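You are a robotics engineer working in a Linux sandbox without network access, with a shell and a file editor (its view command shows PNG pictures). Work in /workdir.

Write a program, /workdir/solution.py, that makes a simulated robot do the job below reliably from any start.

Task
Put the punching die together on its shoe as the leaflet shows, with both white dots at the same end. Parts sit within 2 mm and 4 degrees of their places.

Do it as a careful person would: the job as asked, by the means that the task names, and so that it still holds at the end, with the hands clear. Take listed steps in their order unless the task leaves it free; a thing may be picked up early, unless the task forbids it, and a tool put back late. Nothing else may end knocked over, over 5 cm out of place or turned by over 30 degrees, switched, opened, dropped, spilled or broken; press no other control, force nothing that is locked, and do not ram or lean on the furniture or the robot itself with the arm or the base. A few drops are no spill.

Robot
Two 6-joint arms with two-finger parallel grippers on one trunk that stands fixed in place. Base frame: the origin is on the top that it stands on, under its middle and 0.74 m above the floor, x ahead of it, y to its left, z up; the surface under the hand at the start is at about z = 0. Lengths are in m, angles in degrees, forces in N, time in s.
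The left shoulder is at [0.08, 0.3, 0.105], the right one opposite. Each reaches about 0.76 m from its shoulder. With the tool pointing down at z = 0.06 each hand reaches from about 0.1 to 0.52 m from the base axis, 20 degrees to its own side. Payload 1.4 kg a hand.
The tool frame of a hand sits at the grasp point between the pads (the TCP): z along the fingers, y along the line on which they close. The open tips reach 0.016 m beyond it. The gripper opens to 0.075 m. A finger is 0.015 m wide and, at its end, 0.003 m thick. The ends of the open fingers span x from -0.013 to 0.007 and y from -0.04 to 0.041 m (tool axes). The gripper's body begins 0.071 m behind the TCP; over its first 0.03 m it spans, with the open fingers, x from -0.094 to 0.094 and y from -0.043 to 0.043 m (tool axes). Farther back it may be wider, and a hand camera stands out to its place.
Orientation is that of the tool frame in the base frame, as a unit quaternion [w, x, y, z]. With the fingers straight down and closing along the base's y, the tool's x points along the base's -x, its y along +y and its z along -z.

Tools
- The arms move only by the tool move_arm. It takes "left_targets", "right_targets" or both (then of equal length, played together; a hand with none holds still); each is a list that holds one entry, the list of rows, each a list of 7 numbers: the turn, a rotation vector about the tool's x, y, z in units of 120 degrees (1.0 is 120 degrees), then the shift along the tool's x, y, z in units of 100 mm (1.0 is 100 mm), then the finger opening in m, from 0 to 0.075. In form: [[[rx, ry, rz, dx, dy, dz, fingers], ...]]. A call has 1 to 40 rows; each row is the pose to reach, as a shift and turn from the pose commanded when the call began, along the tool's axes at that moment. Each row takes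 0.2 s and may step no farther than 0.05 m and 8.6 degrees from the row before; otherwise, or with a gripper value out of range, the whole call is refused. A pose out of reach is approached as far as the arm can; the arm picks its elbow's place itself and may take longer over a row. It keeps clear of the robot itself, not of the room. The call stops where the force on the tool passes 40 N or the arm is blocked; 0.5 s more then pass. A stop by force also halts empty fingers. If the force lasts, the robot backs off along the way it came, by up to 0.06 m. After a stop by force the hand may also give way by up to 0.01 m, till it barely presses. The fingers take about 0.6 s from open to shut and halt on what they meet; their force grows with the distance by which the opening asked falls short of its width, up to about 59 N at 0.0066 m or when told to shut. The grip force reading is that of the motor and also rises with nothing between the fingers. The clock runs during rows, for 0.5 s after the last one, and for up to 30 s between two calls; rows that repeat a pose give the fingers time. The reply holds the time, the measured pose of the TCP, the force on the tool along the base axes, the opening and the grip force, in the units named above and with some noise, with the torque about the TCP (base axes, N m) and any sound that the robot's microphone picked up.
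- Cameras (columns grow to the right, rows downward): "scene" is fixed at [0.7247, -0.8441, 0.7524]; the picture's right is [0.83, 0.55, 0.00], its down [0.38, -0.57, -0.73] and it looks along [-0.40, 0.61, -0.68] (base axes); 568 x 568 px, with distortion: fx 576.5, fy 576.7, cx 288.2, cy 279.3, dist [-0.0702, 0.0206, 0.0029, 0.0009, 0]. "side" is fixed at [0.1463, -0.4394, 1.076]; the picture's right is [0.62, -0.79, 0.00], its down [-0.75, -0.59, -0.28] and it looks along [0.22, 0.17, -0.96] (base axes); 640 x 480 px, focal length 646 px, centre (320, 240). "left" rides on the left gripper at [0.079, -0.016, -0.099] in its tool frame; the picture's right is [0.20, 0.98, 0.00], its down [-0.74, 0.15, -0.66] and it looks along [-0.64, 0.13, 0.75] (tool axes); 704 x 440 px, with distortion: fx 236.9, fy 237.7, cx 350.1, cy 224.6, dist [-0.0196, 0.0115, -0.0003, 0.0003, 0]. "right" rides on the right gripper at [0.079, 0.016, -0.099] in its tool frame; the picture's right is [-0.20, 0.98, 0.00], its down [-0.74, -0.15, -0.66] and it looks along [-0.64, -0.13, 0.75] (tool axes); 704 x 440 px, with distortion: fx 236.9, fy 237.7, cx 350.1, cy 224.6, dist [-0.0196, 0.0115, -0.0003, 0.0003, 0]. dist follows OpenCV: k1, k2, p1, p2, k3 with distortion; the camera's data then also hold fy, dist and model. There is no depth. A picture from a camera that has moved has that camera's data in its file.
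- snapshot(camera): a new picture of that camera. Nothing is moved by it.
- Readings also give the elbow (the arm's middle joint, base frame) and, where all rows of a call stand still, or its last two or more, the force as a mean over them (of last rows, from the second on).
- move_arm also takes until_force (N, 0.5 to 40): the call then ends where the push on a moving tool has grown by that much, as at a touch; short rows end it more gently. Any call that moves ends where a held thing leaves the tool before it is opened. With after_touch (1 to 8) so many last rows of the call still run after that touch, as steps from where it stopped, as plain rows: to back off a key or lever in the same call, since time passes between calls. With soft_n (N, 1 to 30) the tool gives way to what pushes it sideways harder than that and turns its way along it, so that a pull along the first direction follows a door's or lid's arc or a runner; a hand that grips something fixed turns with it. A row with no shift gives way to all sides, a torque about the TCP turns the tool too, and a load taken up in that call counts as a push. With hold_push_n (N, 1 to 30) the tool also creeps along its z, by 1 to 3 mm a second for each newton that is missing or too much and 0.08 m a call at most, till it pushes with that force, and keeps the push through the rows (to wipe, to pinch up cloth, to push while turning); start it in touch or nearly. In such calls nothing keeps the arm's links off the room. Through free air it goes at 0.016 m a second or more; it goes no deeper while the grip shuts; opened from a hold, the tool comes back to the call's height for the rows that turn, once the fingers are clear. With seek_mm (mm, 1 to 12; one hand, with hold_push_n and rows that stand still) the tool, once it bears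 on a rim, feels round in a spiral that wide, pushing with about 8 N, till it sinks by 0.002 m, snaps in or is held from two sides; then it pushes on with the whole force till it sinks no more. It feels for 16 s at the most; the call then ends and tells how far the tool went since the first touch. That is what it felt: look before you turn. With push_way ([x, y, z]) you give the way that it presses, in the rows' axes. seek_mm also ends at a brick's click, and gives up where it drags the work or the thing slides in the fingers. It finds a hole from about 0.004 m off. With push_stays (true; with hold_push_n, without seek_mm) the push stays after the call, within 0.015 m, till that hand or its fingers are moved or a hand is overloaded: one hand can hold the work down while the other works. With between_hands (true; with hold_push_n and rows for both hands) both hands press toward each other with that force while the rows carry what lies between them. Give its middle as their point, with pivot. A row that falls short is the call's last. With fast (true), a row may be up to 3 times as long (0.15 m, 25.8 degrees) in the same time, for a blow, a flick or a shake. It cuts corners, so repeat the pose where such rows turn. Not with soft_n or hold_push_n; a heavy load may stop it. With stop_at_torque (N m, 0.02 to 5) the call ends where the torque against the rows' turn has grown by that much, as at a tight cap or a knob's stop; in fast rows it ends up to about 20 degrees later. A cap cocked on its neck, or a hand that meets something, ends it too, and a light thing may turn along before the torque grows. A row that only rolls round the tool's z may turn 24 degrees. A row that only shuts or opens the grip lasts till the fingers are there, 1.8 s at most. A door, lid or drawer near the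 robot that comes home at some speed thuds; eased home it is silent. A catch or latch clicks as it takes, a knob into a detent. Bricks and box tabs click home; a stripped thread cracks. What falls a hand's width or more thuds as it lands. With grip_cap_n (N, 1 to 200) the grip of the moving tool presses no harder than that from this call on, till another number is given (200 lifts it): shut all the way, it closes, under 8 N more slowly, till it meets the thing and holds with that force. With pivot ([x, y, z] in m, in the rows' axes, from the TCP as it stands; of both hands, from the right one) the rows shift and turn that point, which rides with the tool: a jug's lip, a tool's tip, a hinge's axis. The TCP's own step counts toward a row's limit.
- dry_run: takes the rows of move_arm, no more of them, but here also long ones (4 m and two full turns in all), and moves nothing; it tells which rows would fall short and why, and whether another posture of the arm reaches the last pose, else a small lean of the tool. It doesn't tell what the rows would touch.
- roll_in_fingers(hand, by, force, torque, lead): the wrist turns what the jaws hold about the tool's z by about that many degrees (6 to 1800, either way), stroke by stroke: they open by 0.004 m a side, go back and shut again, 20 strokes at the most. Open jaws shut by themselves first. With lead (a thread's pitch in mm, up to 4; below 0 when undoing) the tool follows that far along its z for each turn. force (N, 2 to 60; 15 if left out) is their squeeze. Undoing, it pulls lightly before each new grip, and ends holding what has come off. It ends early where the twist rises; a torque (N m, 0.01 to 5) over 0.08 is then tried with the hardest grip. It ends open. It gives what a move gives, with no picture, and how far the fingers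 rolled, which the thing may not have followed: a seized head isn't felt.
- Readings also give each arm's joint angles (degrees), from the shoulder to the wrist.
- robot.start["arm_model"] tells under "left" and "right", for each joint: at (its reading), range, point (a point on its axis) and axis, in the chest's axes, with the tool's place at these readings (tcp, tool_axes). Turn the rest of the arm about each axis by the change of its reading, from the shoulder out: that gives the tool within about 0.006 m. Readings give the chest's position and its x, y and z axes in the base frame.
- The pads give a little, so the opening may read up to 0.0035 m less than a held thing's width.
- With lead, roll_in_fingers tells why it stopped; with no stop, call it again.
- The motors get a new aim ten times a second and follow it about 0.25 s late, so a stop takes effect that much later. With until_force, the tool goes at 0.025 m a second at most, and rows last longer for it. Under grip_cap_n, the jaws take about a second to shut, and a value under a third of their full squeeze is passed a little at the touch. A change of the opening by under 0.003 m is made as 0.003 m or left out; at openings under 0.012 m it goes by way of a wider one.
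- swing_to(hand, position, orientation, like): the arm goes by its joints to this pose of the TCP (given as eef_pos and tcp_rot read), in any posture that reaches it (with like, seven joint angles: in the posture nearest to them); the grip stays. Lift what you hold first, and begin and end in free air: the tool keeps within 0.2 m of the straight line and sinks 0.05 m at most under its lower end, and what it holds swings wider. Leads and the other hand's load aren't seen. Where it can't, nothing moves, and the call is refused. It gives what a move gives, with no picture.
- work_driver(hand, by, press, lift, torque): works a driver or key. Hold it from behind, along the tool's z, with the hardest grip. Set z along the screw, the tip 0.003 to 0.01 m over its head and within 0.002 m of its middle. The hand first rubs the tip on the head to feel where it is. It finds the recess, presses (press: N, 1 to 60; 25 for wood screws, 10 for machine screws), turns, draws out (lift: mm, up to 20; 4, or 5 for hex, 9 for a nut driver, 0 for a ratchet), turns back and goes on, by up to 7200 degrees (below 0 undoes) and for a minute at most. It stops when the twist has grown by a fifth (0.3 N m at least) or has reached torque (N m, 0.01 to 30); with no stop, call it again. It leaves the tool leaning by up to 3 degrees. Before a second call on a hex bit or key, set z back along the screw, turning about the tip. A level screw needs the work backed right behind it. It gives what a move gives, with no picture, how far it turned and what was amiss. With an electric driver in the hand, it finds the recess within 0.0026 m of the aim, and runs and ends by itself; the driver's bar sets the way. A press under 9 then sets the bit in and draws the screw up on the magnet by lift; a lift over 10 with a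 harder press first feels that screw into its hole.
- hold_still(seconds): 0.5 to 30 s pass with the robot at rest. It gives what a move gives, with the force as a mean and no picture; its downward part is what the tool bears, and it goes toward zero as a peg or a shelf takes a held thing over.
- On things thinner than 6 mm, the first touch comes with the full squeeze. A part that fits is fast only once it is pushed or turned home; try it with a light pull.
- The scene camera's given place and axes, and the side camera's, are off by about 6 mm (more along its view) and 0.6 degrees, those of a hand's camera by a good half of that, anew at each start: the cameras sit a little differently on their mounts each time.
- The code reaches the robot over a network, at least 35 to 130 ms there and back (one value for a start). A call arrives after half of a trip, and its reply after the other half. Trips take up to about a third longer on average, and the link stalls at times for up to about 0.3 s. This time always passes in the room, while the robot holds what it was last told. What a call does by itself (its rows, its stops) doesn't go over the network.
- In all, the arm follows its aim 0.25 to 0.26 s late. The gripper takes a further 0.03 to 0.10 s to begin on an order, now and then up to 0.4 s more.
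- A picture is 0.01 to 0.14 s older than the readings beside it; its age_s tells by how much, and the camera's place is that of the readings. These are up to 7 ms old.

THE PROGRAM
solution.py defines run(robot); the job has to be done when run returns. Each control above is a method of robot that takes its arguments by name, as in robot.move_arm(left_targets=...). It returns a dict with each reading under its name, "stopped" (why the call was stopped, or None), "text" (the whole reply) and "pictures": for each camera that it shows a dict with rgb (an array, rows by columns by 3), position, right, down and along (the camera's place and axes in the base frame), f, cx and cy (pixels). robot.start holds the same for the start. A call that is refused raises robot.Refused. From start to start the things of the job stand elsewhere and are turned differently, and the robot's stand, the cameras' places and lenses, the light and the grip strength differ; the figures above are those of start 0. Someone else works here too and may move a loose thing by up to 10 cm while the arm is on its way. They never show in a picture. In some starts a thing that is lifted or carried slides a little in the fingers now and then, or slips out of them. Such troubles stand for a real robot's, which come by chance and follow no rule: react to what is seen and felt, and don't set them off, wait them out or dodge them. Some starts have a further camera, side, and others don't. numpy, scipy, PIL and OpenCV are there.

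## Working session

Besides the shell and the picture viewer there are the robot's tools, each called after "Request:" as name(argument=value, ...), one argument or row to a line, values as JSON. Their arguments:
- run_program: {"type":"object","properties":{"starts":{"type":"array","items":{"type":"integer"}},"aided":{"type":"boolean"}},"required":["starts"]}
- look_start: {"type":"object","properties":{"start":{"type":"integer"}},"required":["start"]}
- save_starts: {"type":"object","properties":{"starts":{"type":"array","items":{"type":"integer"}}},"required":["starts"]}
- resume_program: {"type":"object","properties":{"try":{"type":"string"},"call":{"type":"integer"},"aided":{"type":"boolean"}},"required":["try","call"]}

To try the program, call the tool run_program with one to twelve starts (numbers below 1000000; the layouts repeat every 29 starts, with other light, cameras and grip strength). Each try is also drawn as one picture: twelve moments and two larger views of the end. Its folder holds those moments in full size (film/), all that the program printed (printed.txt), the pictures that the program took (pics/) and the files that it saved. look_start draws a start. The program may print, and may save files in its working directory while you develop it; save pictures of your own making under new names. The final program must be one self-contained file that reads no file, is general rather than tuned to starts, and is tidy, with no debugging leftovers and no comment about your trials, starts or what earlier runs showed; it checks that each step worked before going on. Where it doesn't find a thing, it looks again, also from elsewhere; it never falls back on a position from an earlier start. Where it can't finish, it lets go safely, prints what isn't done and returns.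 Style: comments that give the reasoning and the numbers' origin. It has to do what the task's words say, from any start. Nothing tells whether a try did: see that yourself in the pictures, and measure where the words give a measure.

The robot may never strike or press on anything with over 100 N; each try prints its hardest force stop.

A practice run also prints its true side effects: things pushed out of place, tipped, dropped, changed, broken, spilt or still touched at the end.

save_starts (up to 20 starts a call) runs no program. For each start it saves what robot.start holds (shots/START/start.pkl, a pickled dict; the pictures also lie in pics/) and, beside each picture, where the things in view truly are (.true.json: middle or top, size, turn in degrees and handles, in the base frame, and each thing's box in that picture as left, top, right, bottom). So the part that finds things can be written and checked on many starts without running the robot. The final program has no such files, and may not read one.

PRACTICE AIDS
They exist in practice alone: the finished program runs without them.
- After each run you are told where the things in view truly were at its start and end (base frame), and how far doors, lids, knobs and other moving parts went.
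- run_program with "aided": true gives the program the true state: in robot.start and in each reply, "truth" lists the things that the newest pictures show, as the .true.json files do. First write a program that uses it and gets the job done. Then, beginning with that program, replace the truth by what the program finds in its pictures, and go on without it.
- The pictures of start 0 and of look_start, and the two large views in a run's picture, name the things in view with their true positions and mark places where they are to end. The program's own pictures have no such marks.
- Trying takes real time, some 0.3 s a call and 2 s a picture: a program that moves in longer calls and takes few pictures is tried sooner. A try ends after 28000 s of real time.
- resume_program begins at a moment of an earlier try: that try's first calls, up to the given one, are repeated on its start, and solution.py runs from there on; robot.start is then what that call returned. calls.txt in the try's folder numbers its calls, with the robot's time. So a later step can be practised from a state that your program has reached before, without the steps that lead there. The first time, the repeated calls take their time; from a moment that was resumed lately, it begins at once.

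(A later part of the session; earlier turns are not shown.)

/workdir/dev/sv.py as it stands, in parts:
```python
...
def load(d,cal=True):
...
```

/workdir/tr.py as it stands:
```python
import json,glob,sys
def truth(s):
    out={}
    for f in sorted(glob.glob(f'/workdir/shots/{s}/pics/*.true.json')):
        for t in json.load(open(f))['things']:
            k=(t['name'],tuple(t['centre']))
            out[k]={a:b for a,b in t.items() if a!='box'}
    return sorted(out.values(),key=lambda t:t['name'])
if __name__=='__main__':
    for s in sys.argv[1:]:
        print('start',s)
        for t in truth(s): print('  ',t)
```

```bash
cd /workdir && cat src/70_plan.py dev/hook_survey.py dev/sv.py dev/p1.py build.py
```

```text
# ---------------------------------------------------------------------------
# Planning: which hand takes a part, from where, and by which way.
# ---------------------------------------------------------------------------

# Joint ranges less 3 degrees, by which a command may run ahead. The elbow is straight at 14 degrees.
LOWEST = np.array([-140, -85, 22, -85, -85, -115]) * DEG
HIGHEST = np.array([140, 115, 170, 85.5, 85, 115]) * DEG
FOLDED = np.array([0, -15, 82, 81, 0, 0]) * DEG  # the hand is 0.27 m up and within 0.29 m of its base
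PITCHES, HEADINGS = np.arange(-25, 66, 5) * DEG, np.arange(0, 360, 10) * DEG
PAD = np.array([2, 0, 12]) * MM  # a point near the fingertip that has pad all round it

# The width that is gripped, and the fingertips' height over the part's foot (mm): low on flat parts,
# and on the others high enough to stay over whatever the part goes into.
GRIPS = {SMALL_BUTTON: (21.8, 16), LARGE_BUTTON: (27.6, 16), PILLAR: (15.9, 84), COLLAR: (28, 3), STRIPPER: (36, 2),
         RED_SPRING: (20, 12), YELLOW_SPRING: (26, 12), SMALL_PUNCH: (18, 37.5), LARGE_PUNCH: (24, 37.5), TOP_PLATE: (20, 23)}
TAKE_ROOM, RELEASE_ROOM = 14 * MM, 8 * MM  # how much wider than the part the fingers open

# Balls (x, y, z, radius in mm) that fill a finger, y counted outward from its pad, and the rest of the gripper.
FINGER_BALLS = np.array([(x, r, z, r) for z, r, xs in ((14.5, 1.5, (5.5, 2, -2)), (9, 2.2, (5, 0, -6)), (2, 3, (4, -4, -12)),
                                                       (-8, 4, (3, -5, -13, -21)), (-19, 6, (1, -10, -20, -30)),
                                                       (-33, 9, (-2, -20, -38)), (-53, 13, (-6, -28, -50))) for x in xs]) * MM
BODY_BALLS = np.array([(x, y, z, 12) for x in (-12, -33, -55, -76) for y in (-33, -11, 11, 33) for z in (-75, -103)]
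                      + [(-44, 0, -130, 34), (-44, 0, -166, 36), (25, 0, -120, 14), (55, 0, -118, 16)]) * MM
CAMERA_BALL = np.array([86, 17, -107, 15]) * MM
# The wrist's motors and the forearm: link, place on it and radius.
LINK_BALLS = [(3, (0.04, 0, 0.074), 0.04), (3, (0.07, 0, 0.074), 0.04), (3, (0, 0, 0), 0.05)] + [
    (2, (-0.06, 0, z), 0.04) for z in (0.06, 0.12, 0.18)]

TRUNK = Kind("trunk", [rod(130, 0, 75), rod(70, 75, 900)])
ARM_FOOT = Kind("arm's foot", [Box(0.08, 0.21, 0, 0.022), rod(80, 0, 75), rod(110, 75, 150)])
WALL = Kind("wall", [Box(1.6, 0.2, 0, 1.0)])
CLUTTER_HEIGHT = 0.08  # of what else stands on the bench: tins and cartons


def grasps(kind):
    """Tool poses in the part's frame, by pitch and heading."""
    pitch, heading = np.meshgrid(PITCHES, HEADINGS, indexing="ij")
    under_pad = 4 * MM * np.cos(pitch) + 5 * MM * abs(np.sin(pitch))  # the fingertip's lower corner
    return tool_pose((GRIPS[kind][1] * MM + under_pad)[..., None] * UP, heading, pitch) @ shift(-PAD)


def hovering(tool, kind):
    """The pose from which a part is looked at and approached: fingertips 25 mm over it, and drawn back as they lean."""
    rise = 25 * MM + kind.height - GRIPS[kind][1] * MM
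    back = -tool[..., :3, 2] * [1, 1, 0]
    return shift(rise * (UP + 0.7 * back)) @ tool


def same_when_turned(kind, costs):
    """Each heading's cost if the part may be turned in the ways that leave it as it was."""
    if kind.round:
        return np.broadcast_to(costs.min(-1, keepdims=True), costs.shape)
    return np.minimum(costs, np.roll(costs, len(HEADINGS) // 2, -1)) if kind is TOP_PLATE else costs


def within_range(q):
    return ((q > LOWEST) & (q < HIGHEST)).all(-1)


def posture_cost(q):
    """Low for a bent elbow and a wrist near its middle."""
    cost = (np.maximum(50 * DEG - q[..., 2], 0) / (25 * DEG)) ** 2 + (q[..., 4] / (45 * DEG)) ** 2 + (q[..., 5] / (120 * DEG)) ** 2
    return np.where(within_range(q), cost, np.inf)


def pitch_cost():
    """At 10 degrees the fingertips stand right under the wrist, and the camera still looks well down."""
    return ((PITCHES[:, None] - 8 * DEG) / (25 * DEG)) ** 2


@functools.lru_cache(maxsize=None)
def surface_points(kind):
    """Points about a centimetre apart on a part's outside."""
    points = []
    for solid in kind.solids:
        low, high = solid.points.min(0), solid.points.max(0)
        levels = np.linspace(low[2], high[2], 2 + int((high[2] - low[2]) / 0.015))
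        if isinstance(solid, Cylinder):
            points += [circle(solid.r, z, count=8) for z in levels]
        else:
            points.append(list(itertools.product(np.linspace(low[0], high[0], 17), (low[1], 0, high[1]), levels)))
    return np.vstack(points)


def robot_balls(arm, q, opening, loaded=False):
    """Centres (for each posture) and radii of balls that fill the gripper, the forearm and what it carries."""
    camera = CAMERA_BALL * [1, SIDE[arm.hand], 1, 1]
    fingers = [np.c_[centres, FINGER_BALLS[:, 3]] for centres in on_both_fingers(FINGER_BALLS[:, :3], opening)]
    balls = np.vstack(fingers + [BODY_BALLS, camera])
    if loaded:
        load = apply(arm.in_hand, surface_points(arm.held.kind))
        balls = np.vstack([balls, np.c_[load, np.zeros(len(load))]])
    links = link_poses(arm.hand, q)
    centres = [apply(links[link], point)[..., None, :] for link, point, _ in LINK_BALLS]
    return (np.concatenate([apply(arm.pose_at(q), balls[:, :3])] + centres, -2),
            np.r_[balls[:, 3], [radius for _, _, radius in LINK_BALLS]])


class Bench:
    """What is known to stand on the bench, and how much room that leaves."""

    def __init__(self, arms):
        self.arms, self.things = arms, []
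        self.fixed = [Thing(TRUNK, np.eye(4))] + [Thing(ARM_FOOT, standing(*arm_base(arm.hand)[:2])) for arm in arms]
        self.sweep = None

    def map_clutter(self, sweep):
        """Whatever is neither bare wood nor a known thing is kept clear of as well."""
        for thing in self.things:
            if thing.kind is LEAFLET:
                self.fixed += [Thing(EASEL, thing.pose), Thing(WALL, thing.pose @ shift(0, 0.26))]
        bare, *above = sweep.seen_against_wood((0.0, 0.025, 0.05))
        cells = np.dstack([sweep.spot(np.moveaxis(np.indices(sweep.shape), 0, -1)), np.full(sweep.shape, 5 * MM)])
        known = np.min([thing.distance(cells) for thing in self.things + self.fixed[:-1]], 0) < 0.025
        # Slivers under 3 cm are what parts hide from the cameras, not things.
        clutter = cv2.morphologyEx((~(bare | np.any(above, 0) | known)).astype(np.uint8), cv2.MORPH_OPEN, np.ones((15, 15)))
        self.sweep = sweep
        self.to_clutter = cv2.distanceTransform(1 - clutter, cv2.DIST_L2, 3) * sweep.CELL

    def beside_clutter(self, points):
        cells = np.clip(((points[..., :2] - self.sweep.low) / self.sweep.CELL).astype(int), 0, np.array(self.sweep.shape) - 1)
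        return self.to_clutter[cells[..., 0], cells[..., 1]]

    def room(self, arm, q, opening, loaded=False, ignore=(), also=()):
        """For each posture, the narrowest gap between the arm and anything else, up to 2 cm."""
        centres, radii = robot_balls(arm, q, opening, loaded)
        gaps = np.minimum(centres[..., 2] - radii, 0.02)
        if self.sweep:
            gaps = np.minimum(gaps, np.maximum(self.beside_clutter(centres), centres[..., 2] - CLUTTER_HEIGHT) - radii)
        radii = np.broadcast_to(radii, gaps.shape)
        for thing in [thing for thing in self.things if thing not in ignore and thing is not arm.held] + self.fixed + list(also):
            low, high = (pick(apply(thing.pose, thing.kind.points), 0) for pick in (np.min, np.max))
            near = np.maximum(low - centres, centres - high).max(-1) < radii + 0.02
            if near.any():
                gaps[near] = np.minimum(gaps[near], thing.distance(centres[near]) - radii[near])
        gap = gaps.min(-1)
        # The arms' own links, as thick lines: the other arm's, and this one's upper arm.
        for other in self.arms:
            links = link_poses(other.hand, q if other is arm else other.q)
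            chain = [links[1][..., :3, 3], links[2][..., :3, 3]]
            if other is not arm:
                chain += [links[3][:3, 3], apply(links[3], (0.07, 0, 0.074)), apply(other.pose, (-0.044, 0, -0.09)), other.pose[:3, 3]]
            for start, end in zip(chain, chain[1:]):
                start, span = start[..., None, :], (end - start)[..., None, :]
                count = -3 if other is arm else None  # the forearm may lie along the upper arm
                offsets = centres[..., :count, :] - start
                along = np.clip((offsets * span).sum(-1) / (span * span).sum(-1), 0, 1)
                thickness = 0.04 if other is arm else 0.08
                gap = np.minimum(gap, (norm(offsets - along[..., None] * span) - radii[..., :count]).min(-1) - thickness)
        return gap

    def costs(self, arm, kind, tools, opening, ignore=(), also=(), check=True):
        """The cost of each grasp, given the tool's poses from the lowest to the highest; infinite if it won't do."""
        q = arm.joints_at(np.array(tools))
        cost = posture_cost(q).max(0)
        if kind is STRIPPER:  # its flat sides have to lie on the pads
            cost[..., np.arange(len(HEADINGS)) % (len(HEADINGS) // 2) > 0] = np.inf
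        if check and np.isfinite(cost).any():
            open_ = np.isfinite(cost)
            # The fingertips are meant to come within 2 mm of what is under them, so that height is judged apart.
            lowest = self.room(arm, q[0][open_], opening, ignore=ignore, also=also)
            raised = arm.joints_at(shift(5 * MM * UP) @ tools[0][open_])
            postures = np.concatenate([np.where(np.isnan(raised), q[1][open_], raised)[None], q[1:, open_]])
            gap = self.room(arm, postures, opening, ignore=ignore, also=also).min(0)
            cost[open_] += np.where((lowest > 0.5 * MM) & (gap > 2.5 * MM), np.maximum(7 * MM - gap, 0) / (2 * MM), np.inf)
        return cost

    def table_costs(self, arm, thing, pose=None, check=True):
        """Costs of taking the thing from the bench or the rack, or of setting it down at that pose."""
        kind = thing.kind
        tool = (thing.pose if pose is None else pose)[..., None, None, :, :] @ grasps(kind)
        hover = hovering(tool, kind)
        tools = [tool, shift((hover - tool)[..., :3, 3] / 2) @ tool, hover] if check else [tool, hover]
        if kind is PILLAR:
            tools.append(shift(0.035 * UP) @ tool)
        there = [Thing(kind, pose)] if check and pose is not None else []
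        return pitch_cost() + self.costs(arm, kind, tools, GRIPS[kind][0] * MM + TAKE_ROOM, [thing] * len(there), there, check)

    def seat_costs(self, arm, thing, seat):
        """Costs of fitting the thing, and for each grasp how far over its seat it has to be let go."""
        kind = thing.kind
        tool = seat.pose @ grasps(kind)
        top = seat.entry + seat.HOVER - seat.pose[2, 3]
        best, drop = np.full(tool.shape[:2], np.inf), np.zeros(tool.shape[:2])
        for extra in np.array([0, 4, 8, 12, 16] if seat.on_pillar else [0]) * MM:
            low = seat.short + extra
            tools = [shift(height * UP) @ tool for height in np.linspace(low, top, 4)]
            # The fitting is where the pitch matters most; and a longer slide is a little worse.
            cost = 2 * pitch_cost() + self.costs(arm, kind, tools, GRIPS[kind][0] * MM + RELEASE_ROOM, [thing]) + extra / (10 * MM)
            drop[cost < best] = low
            best = np.minimum(best, cost)
        return best, drop

    def best_carry(self, kind, taking, leaving):
        """The cheapest (cost, arm, tool in the part's frame when taken, and when left, index of the latter)."""
        total = np.array([same_when_turned(kind, a) + b for a, b in zip(taking, leaving)])
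        hand, pitch, heading = np.unravel_index(total.argmin(), total.shape)
        turns = range(len(HEADINGS)) if kind.round else (0, len(HEADINGS) // 2) if kind is TOP_PLATE else (0,)
        first = min(((heading + turn) % len(HEADINGS) for turn in turns), key=lambda i: taking[hand][pitch, i])
        return Carry(total.min(), self.arms[hand], grasps(kind)[pitch, first], grasps(kind)[pitch, heading], (hand, pitch, heading))

    def free_spots(self, thing):
        """Poses on bare bench, 3 cm apart, with room for the fingers all round the thing."""
        spots = np.array(list(itertools.product(np.arange(0.1, 0.6, 0.03), np.arange(-0.66, 0.67, 0.03))))
        reach = np.min([norm(spots - arm_base(arm.hand)[:2]) for arm in self.arms], 0)
        spots = shift(np.c_[spots, np.zeros(len(spots))][(reach > 0.18) & (reach < 0.53)])
        yaws = HEADINGS[:1] if thing.kind.round else HEADINGS
        feet = apply(spots[:, None] @ spin(2, yaws), surface_points(thing.kind)[::2] * [1, 1, 0] + 5 * MM * UP)
        gap = np.min([other.distance(feet) for other in self.things + self.fixed if other is not thing]
                     + [self.beside_clutter(feet)], 0).min(-1)
        return spots[(gap > 0.025).any(1)], yaws, gap[(gap > 0.025).any(1)]

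    def plan(self, thing, seat, relays=True):
        """The next carry of the thing toward its seat: straight there, or to a spot from which that is easier."""
        kind = thing.kind
        taking = [self.table_costs(arm, thing) for arm in self.arms]
        fitting, drops = zip(*(self.seat_costs(arm, thing, seat) for arm in self.arms))
        best = self.best_carry(kind, taking, fitting)
        best.drop = np.array(drops)[best.index]
        relay_cost = 3 + np.min(taking) + np.min(fitting)  # a carry more is worth about 30 degrees of pitch at the seat
        if not relays or best.cost <= relay_cost + 1 or not np.isfinite(relay_cost):
            return best
        # Spots are ranked by the arms' reach alone, which is quick, and only the first ones checked for room.
        spots, yaws, gap = self.free_spots(thing)
        there = np.array([self.table_costs(arm, Thing(TOP_PLATE if kind is STRIPPER else kind, None), spots, False) for arm in self.arms], np.float32)
        legs = [np.array([same_when_turned(kind, cost) for cost in ends], np.float32)[:, None] for ends in (taking, fitting)]
        arrive, leave = (np.array([(np.roll(there, -turn, -1) + leg).min((0, 2, 3)) for turn in range(len(yaws))]).T for leg in legs)
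        nearer = 20 + 20 * norm(spots[:, :2, 3] - seat.pose[:2, 3])[:, None]  # where even that takes a further carry
        rank = np.where(gap > 0.025, arrive + np.minimum(leave, nearer) + np.maximum(0.05 - gap, 0) / 0.02, np.inf)
        for _ in range(16):
            spot, turn = np.unravel_index(rank.argmin(), rank.shape)
            if not rank[spot, turn] + 3 < best.cost:
                break
            pose = spots[spot] @ spin(2, yaws[turn])
            there = [self.table_costs(arm, thing, pose) for arm in self.arms]
            relay = self.best_carry(kind, taking, there)
            relay.cost += 3 + min(self.best_carry(kind, there, fitting).cost, nearer[spot, 0]) + max(0.05 - gap[spot, turn], 0) / 0.02
            relay.spot = pose
            best = min(best, relay, key=lambda carry: carry.cost)
            rank[spot] = np.inf
        return best

    def way_to(self, arm, goal):
        """Postures that lead to the goal with room to spare: lifted at the shoulder as far as it takes."""
        def lifted(q, angle):
            return np.clip(q + np.array([0, -1, 0, 1, 0, 0]) * angle * DEG, LOWEST, np.maximum(HIGHEST, q))

        def folded(q):
            return np.r_[q[0], FOLDED[1:4], q[4:] / 2]

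        ways = [[lifted(arm.q, a), lifted(goal, b)] for a, b in sorted(itertools.product((0, 6, 13, 22, 34), repeat=2), key=sum)]
        ways += [[lifted(arm.q, a), folded(arm.q), folded(goal), lifted(goal, b)] for a in (6, 22) for b in (6, 22)]
        best, widest = None, 0
        for way in ways:
            corners = np.array([arm.q] + way + [goal])
            q = np.vstack([np.linspace(a, b, 2 + int(abs(b - a).max() / (1.5 * DEG))) for a, b in zip(corners, corners[1:])])
            gap = self.room(arm, q, arm.width if arm.held else max(arm.width, arm.opening), arm.held is not None)
            # Near its ends a way cannot have more room than they have; from there on it wants 15 mm.
            tips = arm.pose_at(q)[:, :3, 3]
            wanted = np.minimum(15 * MM, np.minimum(*(max(gap[end] - MM, -0.02) + norm(tips - tips[end]) / 8 for end in (0, -1))))
            spare = (gap - wanted).min() + 10 * MM
            if spare > widest:
                best, widest = corners[1:], spare
            if spare >= 10 * MM:
                break
        if best is None:
            raise Trouble(f"no free way for the {arm.hand} arm")
        return [q for q, before in zip(best, [arm.q] + list(best)) if abs(q - before).max() > 1e-6] or [goal]


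class Carry:
    def __init__(self, cost, arm, taken, left, index):
        self.cost, self.arm, self.taken, self.left, self.index = cost, arm, taken, left, index
        self.spot = None  # where the part is set down on the bench, if it does not go to its seat
        self.drop = 0.0


class Seat:
    """A part's place on the shoe: its pose there, and the height (entry) at which its foot has to find its way in."""
    HOVER = 15 * MM

    def __init__(self, shoe, kind, x, z, entry):
        self.shoe, self.kind, self.offset = shoe, kind, shift(x * MM, 0, z * MM)
        self.rise = (entry - z) * MM
        self.on_pillar = kind in (COLLAR, STRIPPER, TOP_PLATE)
        # A button goes in as far as the fingertips let it.
        self.short = self.rise - (GRIPS[kind][1] - 1.5) * MM if kind in (SMALL_BUTTON, LARGE_BUTTON) else 0.0

    @property
    def pose(self):
        return self.shoe.pose @ self.offset

    @property
    def entry(self):
        return self.pose[2, 3] + self.rise


# The leaflet's steps in their order: part, place along the shoe, height of its foot when seated and
# of what it meets first (mm). The small button, the red spring and the small punch go at the dot's end.
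STEPS = [
    [(SMALL_BUTTON, -25, 0, 24), (LARGE_BUTTON, 25, 0, 24)],
    [(PILLAR, -74, 0, 24), (PILLAR, 74, 0, 24)],
    [(COLLAR, -74, 24, 112), (COLLAR, 74, 24, 112)],
    [(STRIPPER, 0, 38, 112)],
    [(RED_SPRING, -25, 46, 49), (YELLOW_SPRING, 25, 46, 49)],
    [(SMALL_PUNCH, -25, 38, 74), (LARGE_PUNCH, 25, 38, 74)],
    [(TOP_PLATE, 0, 84, 112)],
]


import pickle,time
SURVEY = np.array([(0, -20, 110, 80, 0, 0), (-25, -15, 82, 81, 0, 0), (5, -15, 82, 81, 0, 0), (35, -15, 82, 81, 0, 0), (65, -15, 82, 81, 0, 0),
                   (80, -19, 95, 83, -30, 75), (45, -19, 95, 83, -30, 75), (5, -19, 95, 83, -30, 75),
                   (10, -19, 95, 83, 30, -75), (50, -19, 95, 83, 30, -75)]) * DEG
def run(robot):
    np.set_printoptions(precision=2,suppress=True,linewidth=200)
    arms=[Arm(robot,h) for h in SIDE];log=[];t=time.time()
    for a in arms: a.follow([SURVEY[0]])
    for a in arms:
        s=SIDE[a.hand]
        for k,q in enumerate(SURVEY):
            if k: a.follow([q*[s,1,1,1,s,s]],rest=3)
            log.append((a.hand,robot.snapshot(camera=a.hand)['pictures'][a.hand]))
        a.follow([SURVEY[0]])
    pickle.dump((robot.start,log),open('survey.pkl','wb'));print(round(time.time()-t))
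import sys,pickle,glob,time,re;sys.path[:0]=['/workdir','/workdir/dev']
from S import *
import S
from tr import truth
np.set_printoptions(precision=2,suppress=True,linewidth=200)
def load(d,cal=True):
    class R: pass
    R.start,log=pickle.load(open(d+'/survey.pkl','rb'));arms={h:Arm(R,h) for h in SIDE}
    P=[Picture(arms[h],p) for h,p in log]
    C=Calibration(arms.values())
    if cal:
        for p in P: C.add(p,.08)
        for a in arms.values():
            mine=[p for p in P if p.arm is a];C.tips+=[(mine[0],)+t for t in fingertip_pixels(mine)]
        C.solve((20,10,5,2,1,.6,.6,.6))
    return arms,P,C
def cached(d):
    arms,P,C=load(d,False);e,T=pickle.load(open(d+'/cal2.pkl','rb'))
    for a,x in zip(arms.values(),e): a.errors=x
    for p,t in zip(P,T): p.pose=t
    return arms,P
DIRS=sorted(f[:-11] for f in glob.glob('/workdir/runs/*/survey.pkl'))
def lay(d): return int(d.split('start')[-1])%29
if __name__=='__main__':
    U=np.r_[[DEG]*12,[MM]*3,[DEG]*3,[MM]*3]
    for d in sys.argv[1:] or DIRS:
        t=time.time();arms,P,C=load(d)
        print(d[-8:],'t',round(time.time()-t,1),'links',len(C.links),sum(map(len,C.links)),'cross',sum(P[int(l[0,0])].arm is not P[int(l[0,1])].arm for l in C.links),'miss',C.miss.round(2),'tips',C.tip_misses(np.r_[tuple(a.errors for a in arms.values())]).round(1),'own',(np.array([p.own for p in P])/U[9:15]).std(0))
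        for a in arms.values(): print('  ',a.hand[0],(a.errors/U).round(1))
        pickle.dump(([a.errors for a in arms.values()],[p.pose for p in P]),open(d+'/cal2.pkl','wb'))
KINDS={'die shoe':SHOE,'guide pillar':PILLAR,'spacer collar':COLLAR,'small die button':SMALL_BUTTON,'large die button':LARGE_BUTTON,'red die spring':RED_SPRING,'yellow die spring':YELLOW_SPRING,'small punch':SMALL_PUNCH,'large punch':LARGE_PUNCH,'stripper plate':STRIPPER,'top plate':TOP_PLATE}
def true_things(l):
    return [Thing(KINDS[t['name']],standing(*t['centre'][:2],t['yaw']*DEG,t['foot_top_z'][0])) for t in truth(l) if t['name'] in KINDS]
from sv import *
def bench_for(l):
    class R: start=pickle.load(open('/workdir/shots/0/start.pkl','rb'))
    arms=[Arm(R,h) for h in SIDE]
    for a in arms: a.q=FOLDED.copy();a.errors[:]=0
    B=Bench(arms);B.things=true_things(l)
    L=[t for t in truth(l) if t['name']=='leaflet'] or [dict(centre=[.598,.22],yaw=-93)]
    lp=standing(*L[0]['centre'][:2],L[0]['yaw']*DEG);B.fixed+=[Thing(EASEL,lp),Thing(WALL,lp@shift(0,.26))]
    pl=sorted([t.pose for t in B.things if t.kind is PILLAR],key=lambda T:T[:3,3]@T[:3,0]);B.things.append(Thing(RACK,pl[0]@shift(.085,0,-.004)))
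    class SW: low=np.array([-.1,-.75]);CELL=.002;shape=(500,750)
    B.sweep=SW;c=np.ones(SW.shape,np.uint8)
    for t in truth(l):
        if 'tin' in t['name'] or 'carton' in t['name']:
            pts=apply(standing(*t['centre'][:2],t['yaw']*DEG),np.array([[1,1,0],[1,-1,0],[-1,-1,0],[-1,1,0]])*t['size']/2)[:,:2];cv2.fillConvexPoly(c,((pts-SW.low)/.002).astype(np.int32)[:,::-1],0)
    B.to_clutter=cv2.distanceTransform(c,cv2.DIST_L2,3)*.002
    return B
if __name__=='__main__':
  for l in map(int,sys.argv[1:]) if sys.argv[1:] else range(29):
    B=bench_for(l);shoe=[t for t in B.things if t.kind is SHOE];done=[];o='';t0=time.time()
    if not shoe: print(l,'no shoe');continue
    for st in sum(STEPS,[]):
        seat=Seat(shoe[0],*st);c=[t for t in B.things if t.kind is st[0] and t not in done];nm=''.join(w[0] for w in st[0].name.split()).upper()
        if not c: o+=f' {nm}?';continue
        t=c[0];o+=' '+nm+':'
        for k in range(4):
            p=B.plan(t,seat)
            if not np.isfinite(p.cost): o+='FAIL(r%.3f)'%min(norm(t.pose[:2,3]-arm_base(h)[:2]) for h in SIDE);break
            o+=p.arm.hand[0]+'%d'%round(PITCHES[p.index[1]]/DEG)
            if p.spot is None: o+='+%d'%round(p.drop/MM) if seat.on_pillar and p.drop else '';break
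            t.pose=p.spot;o+='>'
        t.pose=seat.pose;done.append(t)
    print(l,'%.0fs'%(time.time()-t0),o,flush=True)
import glob,sys
# usage: build.py [extra dev file ...]; concatenates src/*.py (+ dev hooks) into solution.py, and src alone into dev/S.py
code=''.join(open(f).read() for f in sorted(glob.glob('/workdir/src/*.py'))).rstrip()+'\n'
open('/workdir/dev/S.py','w').write(code)
open('/workdir/solution.py','w').write(code+''.join('\n\n'+open(f).read() for f in sys.argv[1:]))
```

View /workdir/start0/pics/000_scene.png

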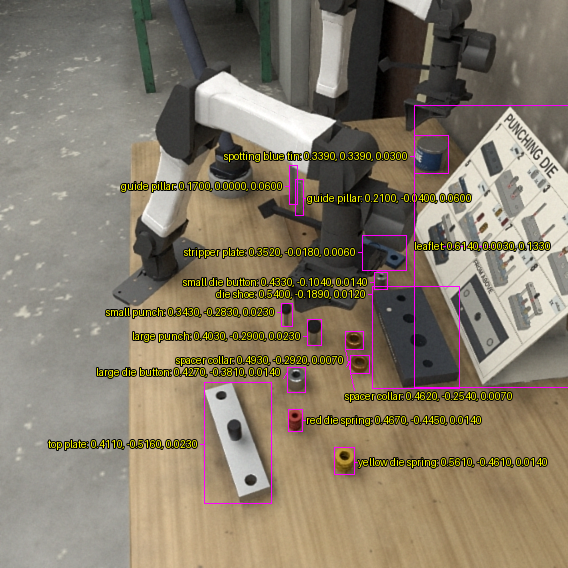

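```bash
cd /workdir && cat tr.py && python3 -c "
from tr import truth
for t in truth(0): print(t)
" && ls . runs | head -70
```

```text
import json,glob,sys
def truth(s):
    out={}
    for f in sorted(glob.glob(f'/workdir/shots/{s}/pics/*.true.json')):
        for t in json.load(open(f))['things']:
            k=(t['name'],tuple(t['centre']))
            out[k]={a:b for a,b in t.items() if a!='box'}
    return sorted(out.values(),key=lambda t:t['name'])
if __name__=='__main__':
    for s in sys.argv[1:]:
        print('start',s)
        for t in truth(s): print('  ',t)
{'name': 'die shoe', 'centre': [0.54, -0.189, 0.012], 'size': [0.196, 0.09, 0.024], 'yaw': -48.0, 'tilt': 0, 'foot_top_z': [0.0, 0.024]}
{'name': 'guide pillar', 'centre': [0.17, 0.0, 0.06], 'size': [0.016, 0.016, 0.112], 'yaw': -45.0, 'tilt': 0, 'foot_top_z': [0.004, 0.116]}
{'name': 'guide pillar', 'centre': [0.21, -0.04, 0.06], 'size': [0.016, 0.016, 0.112], 'yaw': -45.0, 'tilt': 0, 'foot_top_z': [0.004, 0.116]}
{'name': 'large die button', 'centre': [0.427, -0.381, 0.014], 'size': [0.027, 0.027, 0.028], 'yaw': 85.0, 'tilt': 0, 'foot_top_z': [0.0, 0.028]}
{'name': 'large punch', 'centre': [0.403, -0.29, 0.023], 'size': [0.024, 0.024, 0.046], 'yaw': -77.0, 'tilt': 0, 'foot_top_z': [0.0, 0.046]}
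{'name': 'leaflet', 'centre': [0.614, 0.003, 0.133], 'size': [0.42, 0.193, 0.265], 'yaw': -49.0, 'tilt': 0, 'foot_top_z': [0.0, 0.265]}
{'name': 'red die spring', 'centre': [0.467, -0.445, 0.014], 'size': [0.019, 0.019, 0.028], 'yaw': -73.0, 'tilt': 0, 'foot_top_z': [0.0, 0.028]}
{'name': 'small die button', 'centre': [0.433, -0.104, 0.014], 'size': [0.021, 0.021, 0.028], 'yaw': 80.0, 'tilt': 0, 'foot_top_z': [0.0, 0.028]}
{'name': 'small punch', 'centre': [0.343, -0.283, 0.023], 'size': [0.018, 0.018, 0.046], 'yaw': -146.0, 'tilt': 0, 'foot_top_z': [0.0, 0.046]}
{'name': 'spacer collar', 'centre': [0.493, -0.292, 0.007], 'size': [0.027, 0.027, 0.014], 'yaw': -57.0, 'tilt': 0, 'foot_top_z': [0.0, 0.014]}
{'name': 'spacer collar', 'centre': [0.462, -0.254, 0.007], 'size': [0.027, 0.027, 0.014], 'yaw': 63.0, 'tilt': 0, 'foot_top_z': [0.0, 0.014]}
{'name': 'spotting blue tin', 'centre': [0.339, 0.339, 0.03], 'size': [0.07, 0.07, 0.06], 'yaw': -45.0, 'tilt': 0, 'foot_top_z': [0.0, 0.06]}
{'name': 'stripper plate', 'centre': [0.352, -0.018, 0.006], 'size': [0.18, 0.036, 0.011], 'yaw': -7.0, 'tilt': 0, 'foot_top_z': [0.0, 0.011]}
{'name': 'top plate', 'centre': [0.411, -0.516, 0.023], 'size': [0.184, 0.044, 0.046], 'yaw': 144.0, 'tilt': 0, 'foot_top_z': [0.0, 0.046]}
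{'name': 'yellow die spring', 'centre': [0.561, -0.461, 0.014], 'size': [0.025, 0.025, 0.028], 'yaw': 54.0, 'tilt': 0, 'foot_top_z': [0.0, 0.028]}
.:
build.py
dev
lay.py
pics
runs
shots
solution.py
src
start0
tr.py
v

runs:
004_start0
005_start0
006_start0
006_start29
007_start58
008_start1
009_start102
009_start105
009_start108
009_start110
009_start111
009_start113
010_start124
010_start126
010_start127
010_start129
010_start132
```

```bash
cd /workdir && ls -la v pics | head -80; ls runs/010_start124
```

```text
pics:
total 8
drwxr-xr-x 2 agent agent 4096 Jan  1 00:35 .
drwxr-xr-x 9 agent agent 4096 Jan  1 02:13 ..

v:
total 29452
drwxr-xr-x 2 agent agent    4096 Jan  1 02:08 .
drwxr-xr-x 9 agent agent    4096 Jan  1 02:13 ..
-rw-r--r-- 1 agent agent  708332 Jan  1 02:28 a.png
-rw-r--r-- 1 agent agent  457197 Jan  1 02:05 b.png
-rw-r--r-- 1 agent agent  275976 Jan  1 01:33 lay0.png
-rw-r--r-- 1 agent agent  276456 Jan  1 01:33 lay15.png
-rw-r--r-- 1 agent agent 1694131 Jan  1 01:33 leaf.png
-rw-r--r-- 1 agent agent 2925770 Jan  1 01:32 scene_0.png
-rw-r--r-- 1 agent agent 2614517 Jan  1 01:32 scene_12.png
-rw-r--r-- 1 agent agent 2754649 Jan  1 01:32 scene_18.png
-rw-r--r-- 1 agent agent 2373468 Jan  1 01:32 scene_24.png
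-rw-r--r-- 1 agent agent 2842191 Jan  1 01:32 scene_6.png
-rw-r--r-- 1 agent agent 3947267 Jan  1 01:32 side_0.png
-rw-r--r-- 1 agent agent 4098303 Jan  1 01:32 side_18.png
-rw-r--r-- 1 agent agent  926002 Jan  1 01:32 side_27.png
-rw-r--r-- 1 agent agent 4230432 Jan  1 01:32 side_9.png
cal2.pkl
calls.txt
film
film.png
found.pkl
pics
printed.txt
solution.py
survey.pkl
```

```bash
cd /workdir && python3 -c "
from PIL import Image
im=Image.open('v/leaf.png');print(im.size);im.thumbnail((1000,1000));im.save('v/a.png')"
```

```text
(1960, 1000)
```

View /workdir/v/a.png

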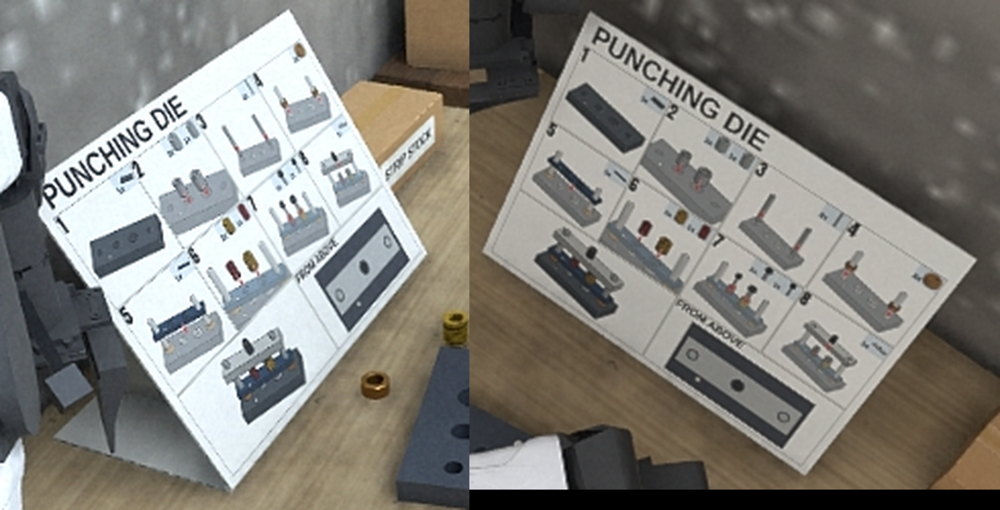

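```bash
cd /workdir && cat dev/d1.py && sed -n 1,12p runs/010_start124/calls.txt | cut -c1-200 && wc -l runs/010_start124/calls.txt && python3 -c "
import pickle
s,log=pickle.load(open('runs/010_start124/survey.pkl','rb'));print(s.keys());print({k:v for k,v in log[0][1].items() if k!='rgb'})"; ls -la --time-style=full-iso runs/010*/film.png
```

```text
from sv import *
ALL=[LEAFLET,SHOE,STRIPPER,TOP_PLATE,RACK,PILLAR,PILLAR,COLLAR,COLLAR,SMALL_BUTTON,LARGE_BUTTON,RED_SPRING,YELLOW_SPRING,SMALL_PUNCH,LARGE_PUNCH]
import collections
TS=collections.defaultdict(list);FS=collections.defaultdict(list)
orig=Sweep.candidates
def cand(self,kind,others):
    r=orig(self,kind,others);LOG.extend(r);return r
Sweep.candidates=cand
for d in (sys.argv[1:] or DIRS):
    arms,P=cached(d);TT=true_things(lay(d));t0=time.time();LOG=[]
    TT+=[Thing(LEAFLET,standing(*t['centre'][:2],t['yaw']*DEG)) for t in truth(lay(d)) if t['name']=='leaflet']
    pl=sorted([t.pose for t in TT if t.kind is PILLAR],key=lambda T:T[:3,3]@T[:3,0]);TT.append(Thing(RACK,pl[0]@shift(.085,0,-.004)))
    F=Sweep(P,(-.1,-.75),(.9,.75)).find(list(ALL),[]);o=''
    def good(f): return any(t.kind is f.kind and norm(t.pose[:2,3]-f.pose[:2,3])<.016 and (f.kind.round or abs(wrap((yaw_of(t.pose)-yaw_of(f.pose))*(2 if f.kind in(RACK,TOP_PLATE) else 1)))<.08) for t in TT)
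    for s,f in LOG: (TS if good(f) else FS)[f.kind.name].append(s)
    left=list(ALL)
    for f in F:
        left.remove(f.kind)
        if not good(f): o+=f' BAD {f.kind.name} {f.pose[:2,3].round(3)} {np.degrees(yaw_of(f.pose)):.0f}'
    print(d[-3:],round(time.time()-t0,1),o,'missing',[k.name for k in left])
    pickle.dump([(f.kind.name,f.pose) for f in F],open(d+'/found.pkl','wb'))
for k in dict.fromkeys(ALL): print(k.name.ljust(15),len(TS[k.name]),np.sort(TS[k.name])[:4],'false',np.sort(FS[k.name])[-4:])
1 2.4 s move_arm
2 5.4 s move_arm
3 5.5 s snapshot
4 8.3 s move_arm
5 8.4 s snapshot
6 11.0 s move_arm
7 11.1 s snapshot
8 13.7 s move_arm
9 13.8 s snapshot
10 16.4 s move_arm
11 16.5 s snapshot
12 20.7 s move_arm
44 runs/010_start124/calls.txt
dict_keys(['stopped', 'text', 'time_s', 'left_eef_pos', 'left_tcp_rot', 'left_wrist_force', 'left_ft_torque', 'left_width', 'left_gripper_force', 'left_joint angles', 'left_elbow', 'right_eef_pos', 'right_tcp_rot', 'right_wrist_force', 'right_ft_torque', 'right_width', 'right_gripper_force', 'right_joint angles', 'right_elbow', 'chest position', 'chest axes', 'pictures', 'arm_model'])
{'position': array([ 0.1387, -0.2827,  0.2522]), 'right': array([0.2002, 0.9791, 0.0368]), 'down': array([ 0.6102, -0.154 ,  0.7772]), 'along': array([ 0.7666, -0.1331, -0.6282]), 'f': 236.9, 'cx': 350.1, 'cy': 224.6, 'fy': 237.7, 'dist': array([-0.0196,  0.0115, -0.0003,  0.0003,  0.    ]), 'model': 'radial', 'age_s': 0.048}
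-rw-r--r-- 1 agent agent 1397639 1970-01-01 00:00:00.000000000 +0000 runs/010_start124/film.png
-rw-r--r-- 1 agent agent 1272663 1970-01-01 00:00:00.000000000 +0000 runs/010_start126/film.png
-rw-r--r-- 1 agent agent 1197949 1970-01-01 00:00:00.000000000 +0000 runs/010_start127/film.png
-rw-r--r-- 1 agent agent 1217795 1970-01-01 00:00:00.000000000 +0000 runs/010_start129/film.png
-rw-r--r-- 1 agent agent 1235964 1970-01-01 00:00:00.000000000 +0000 runs/010_start132/film.png
```

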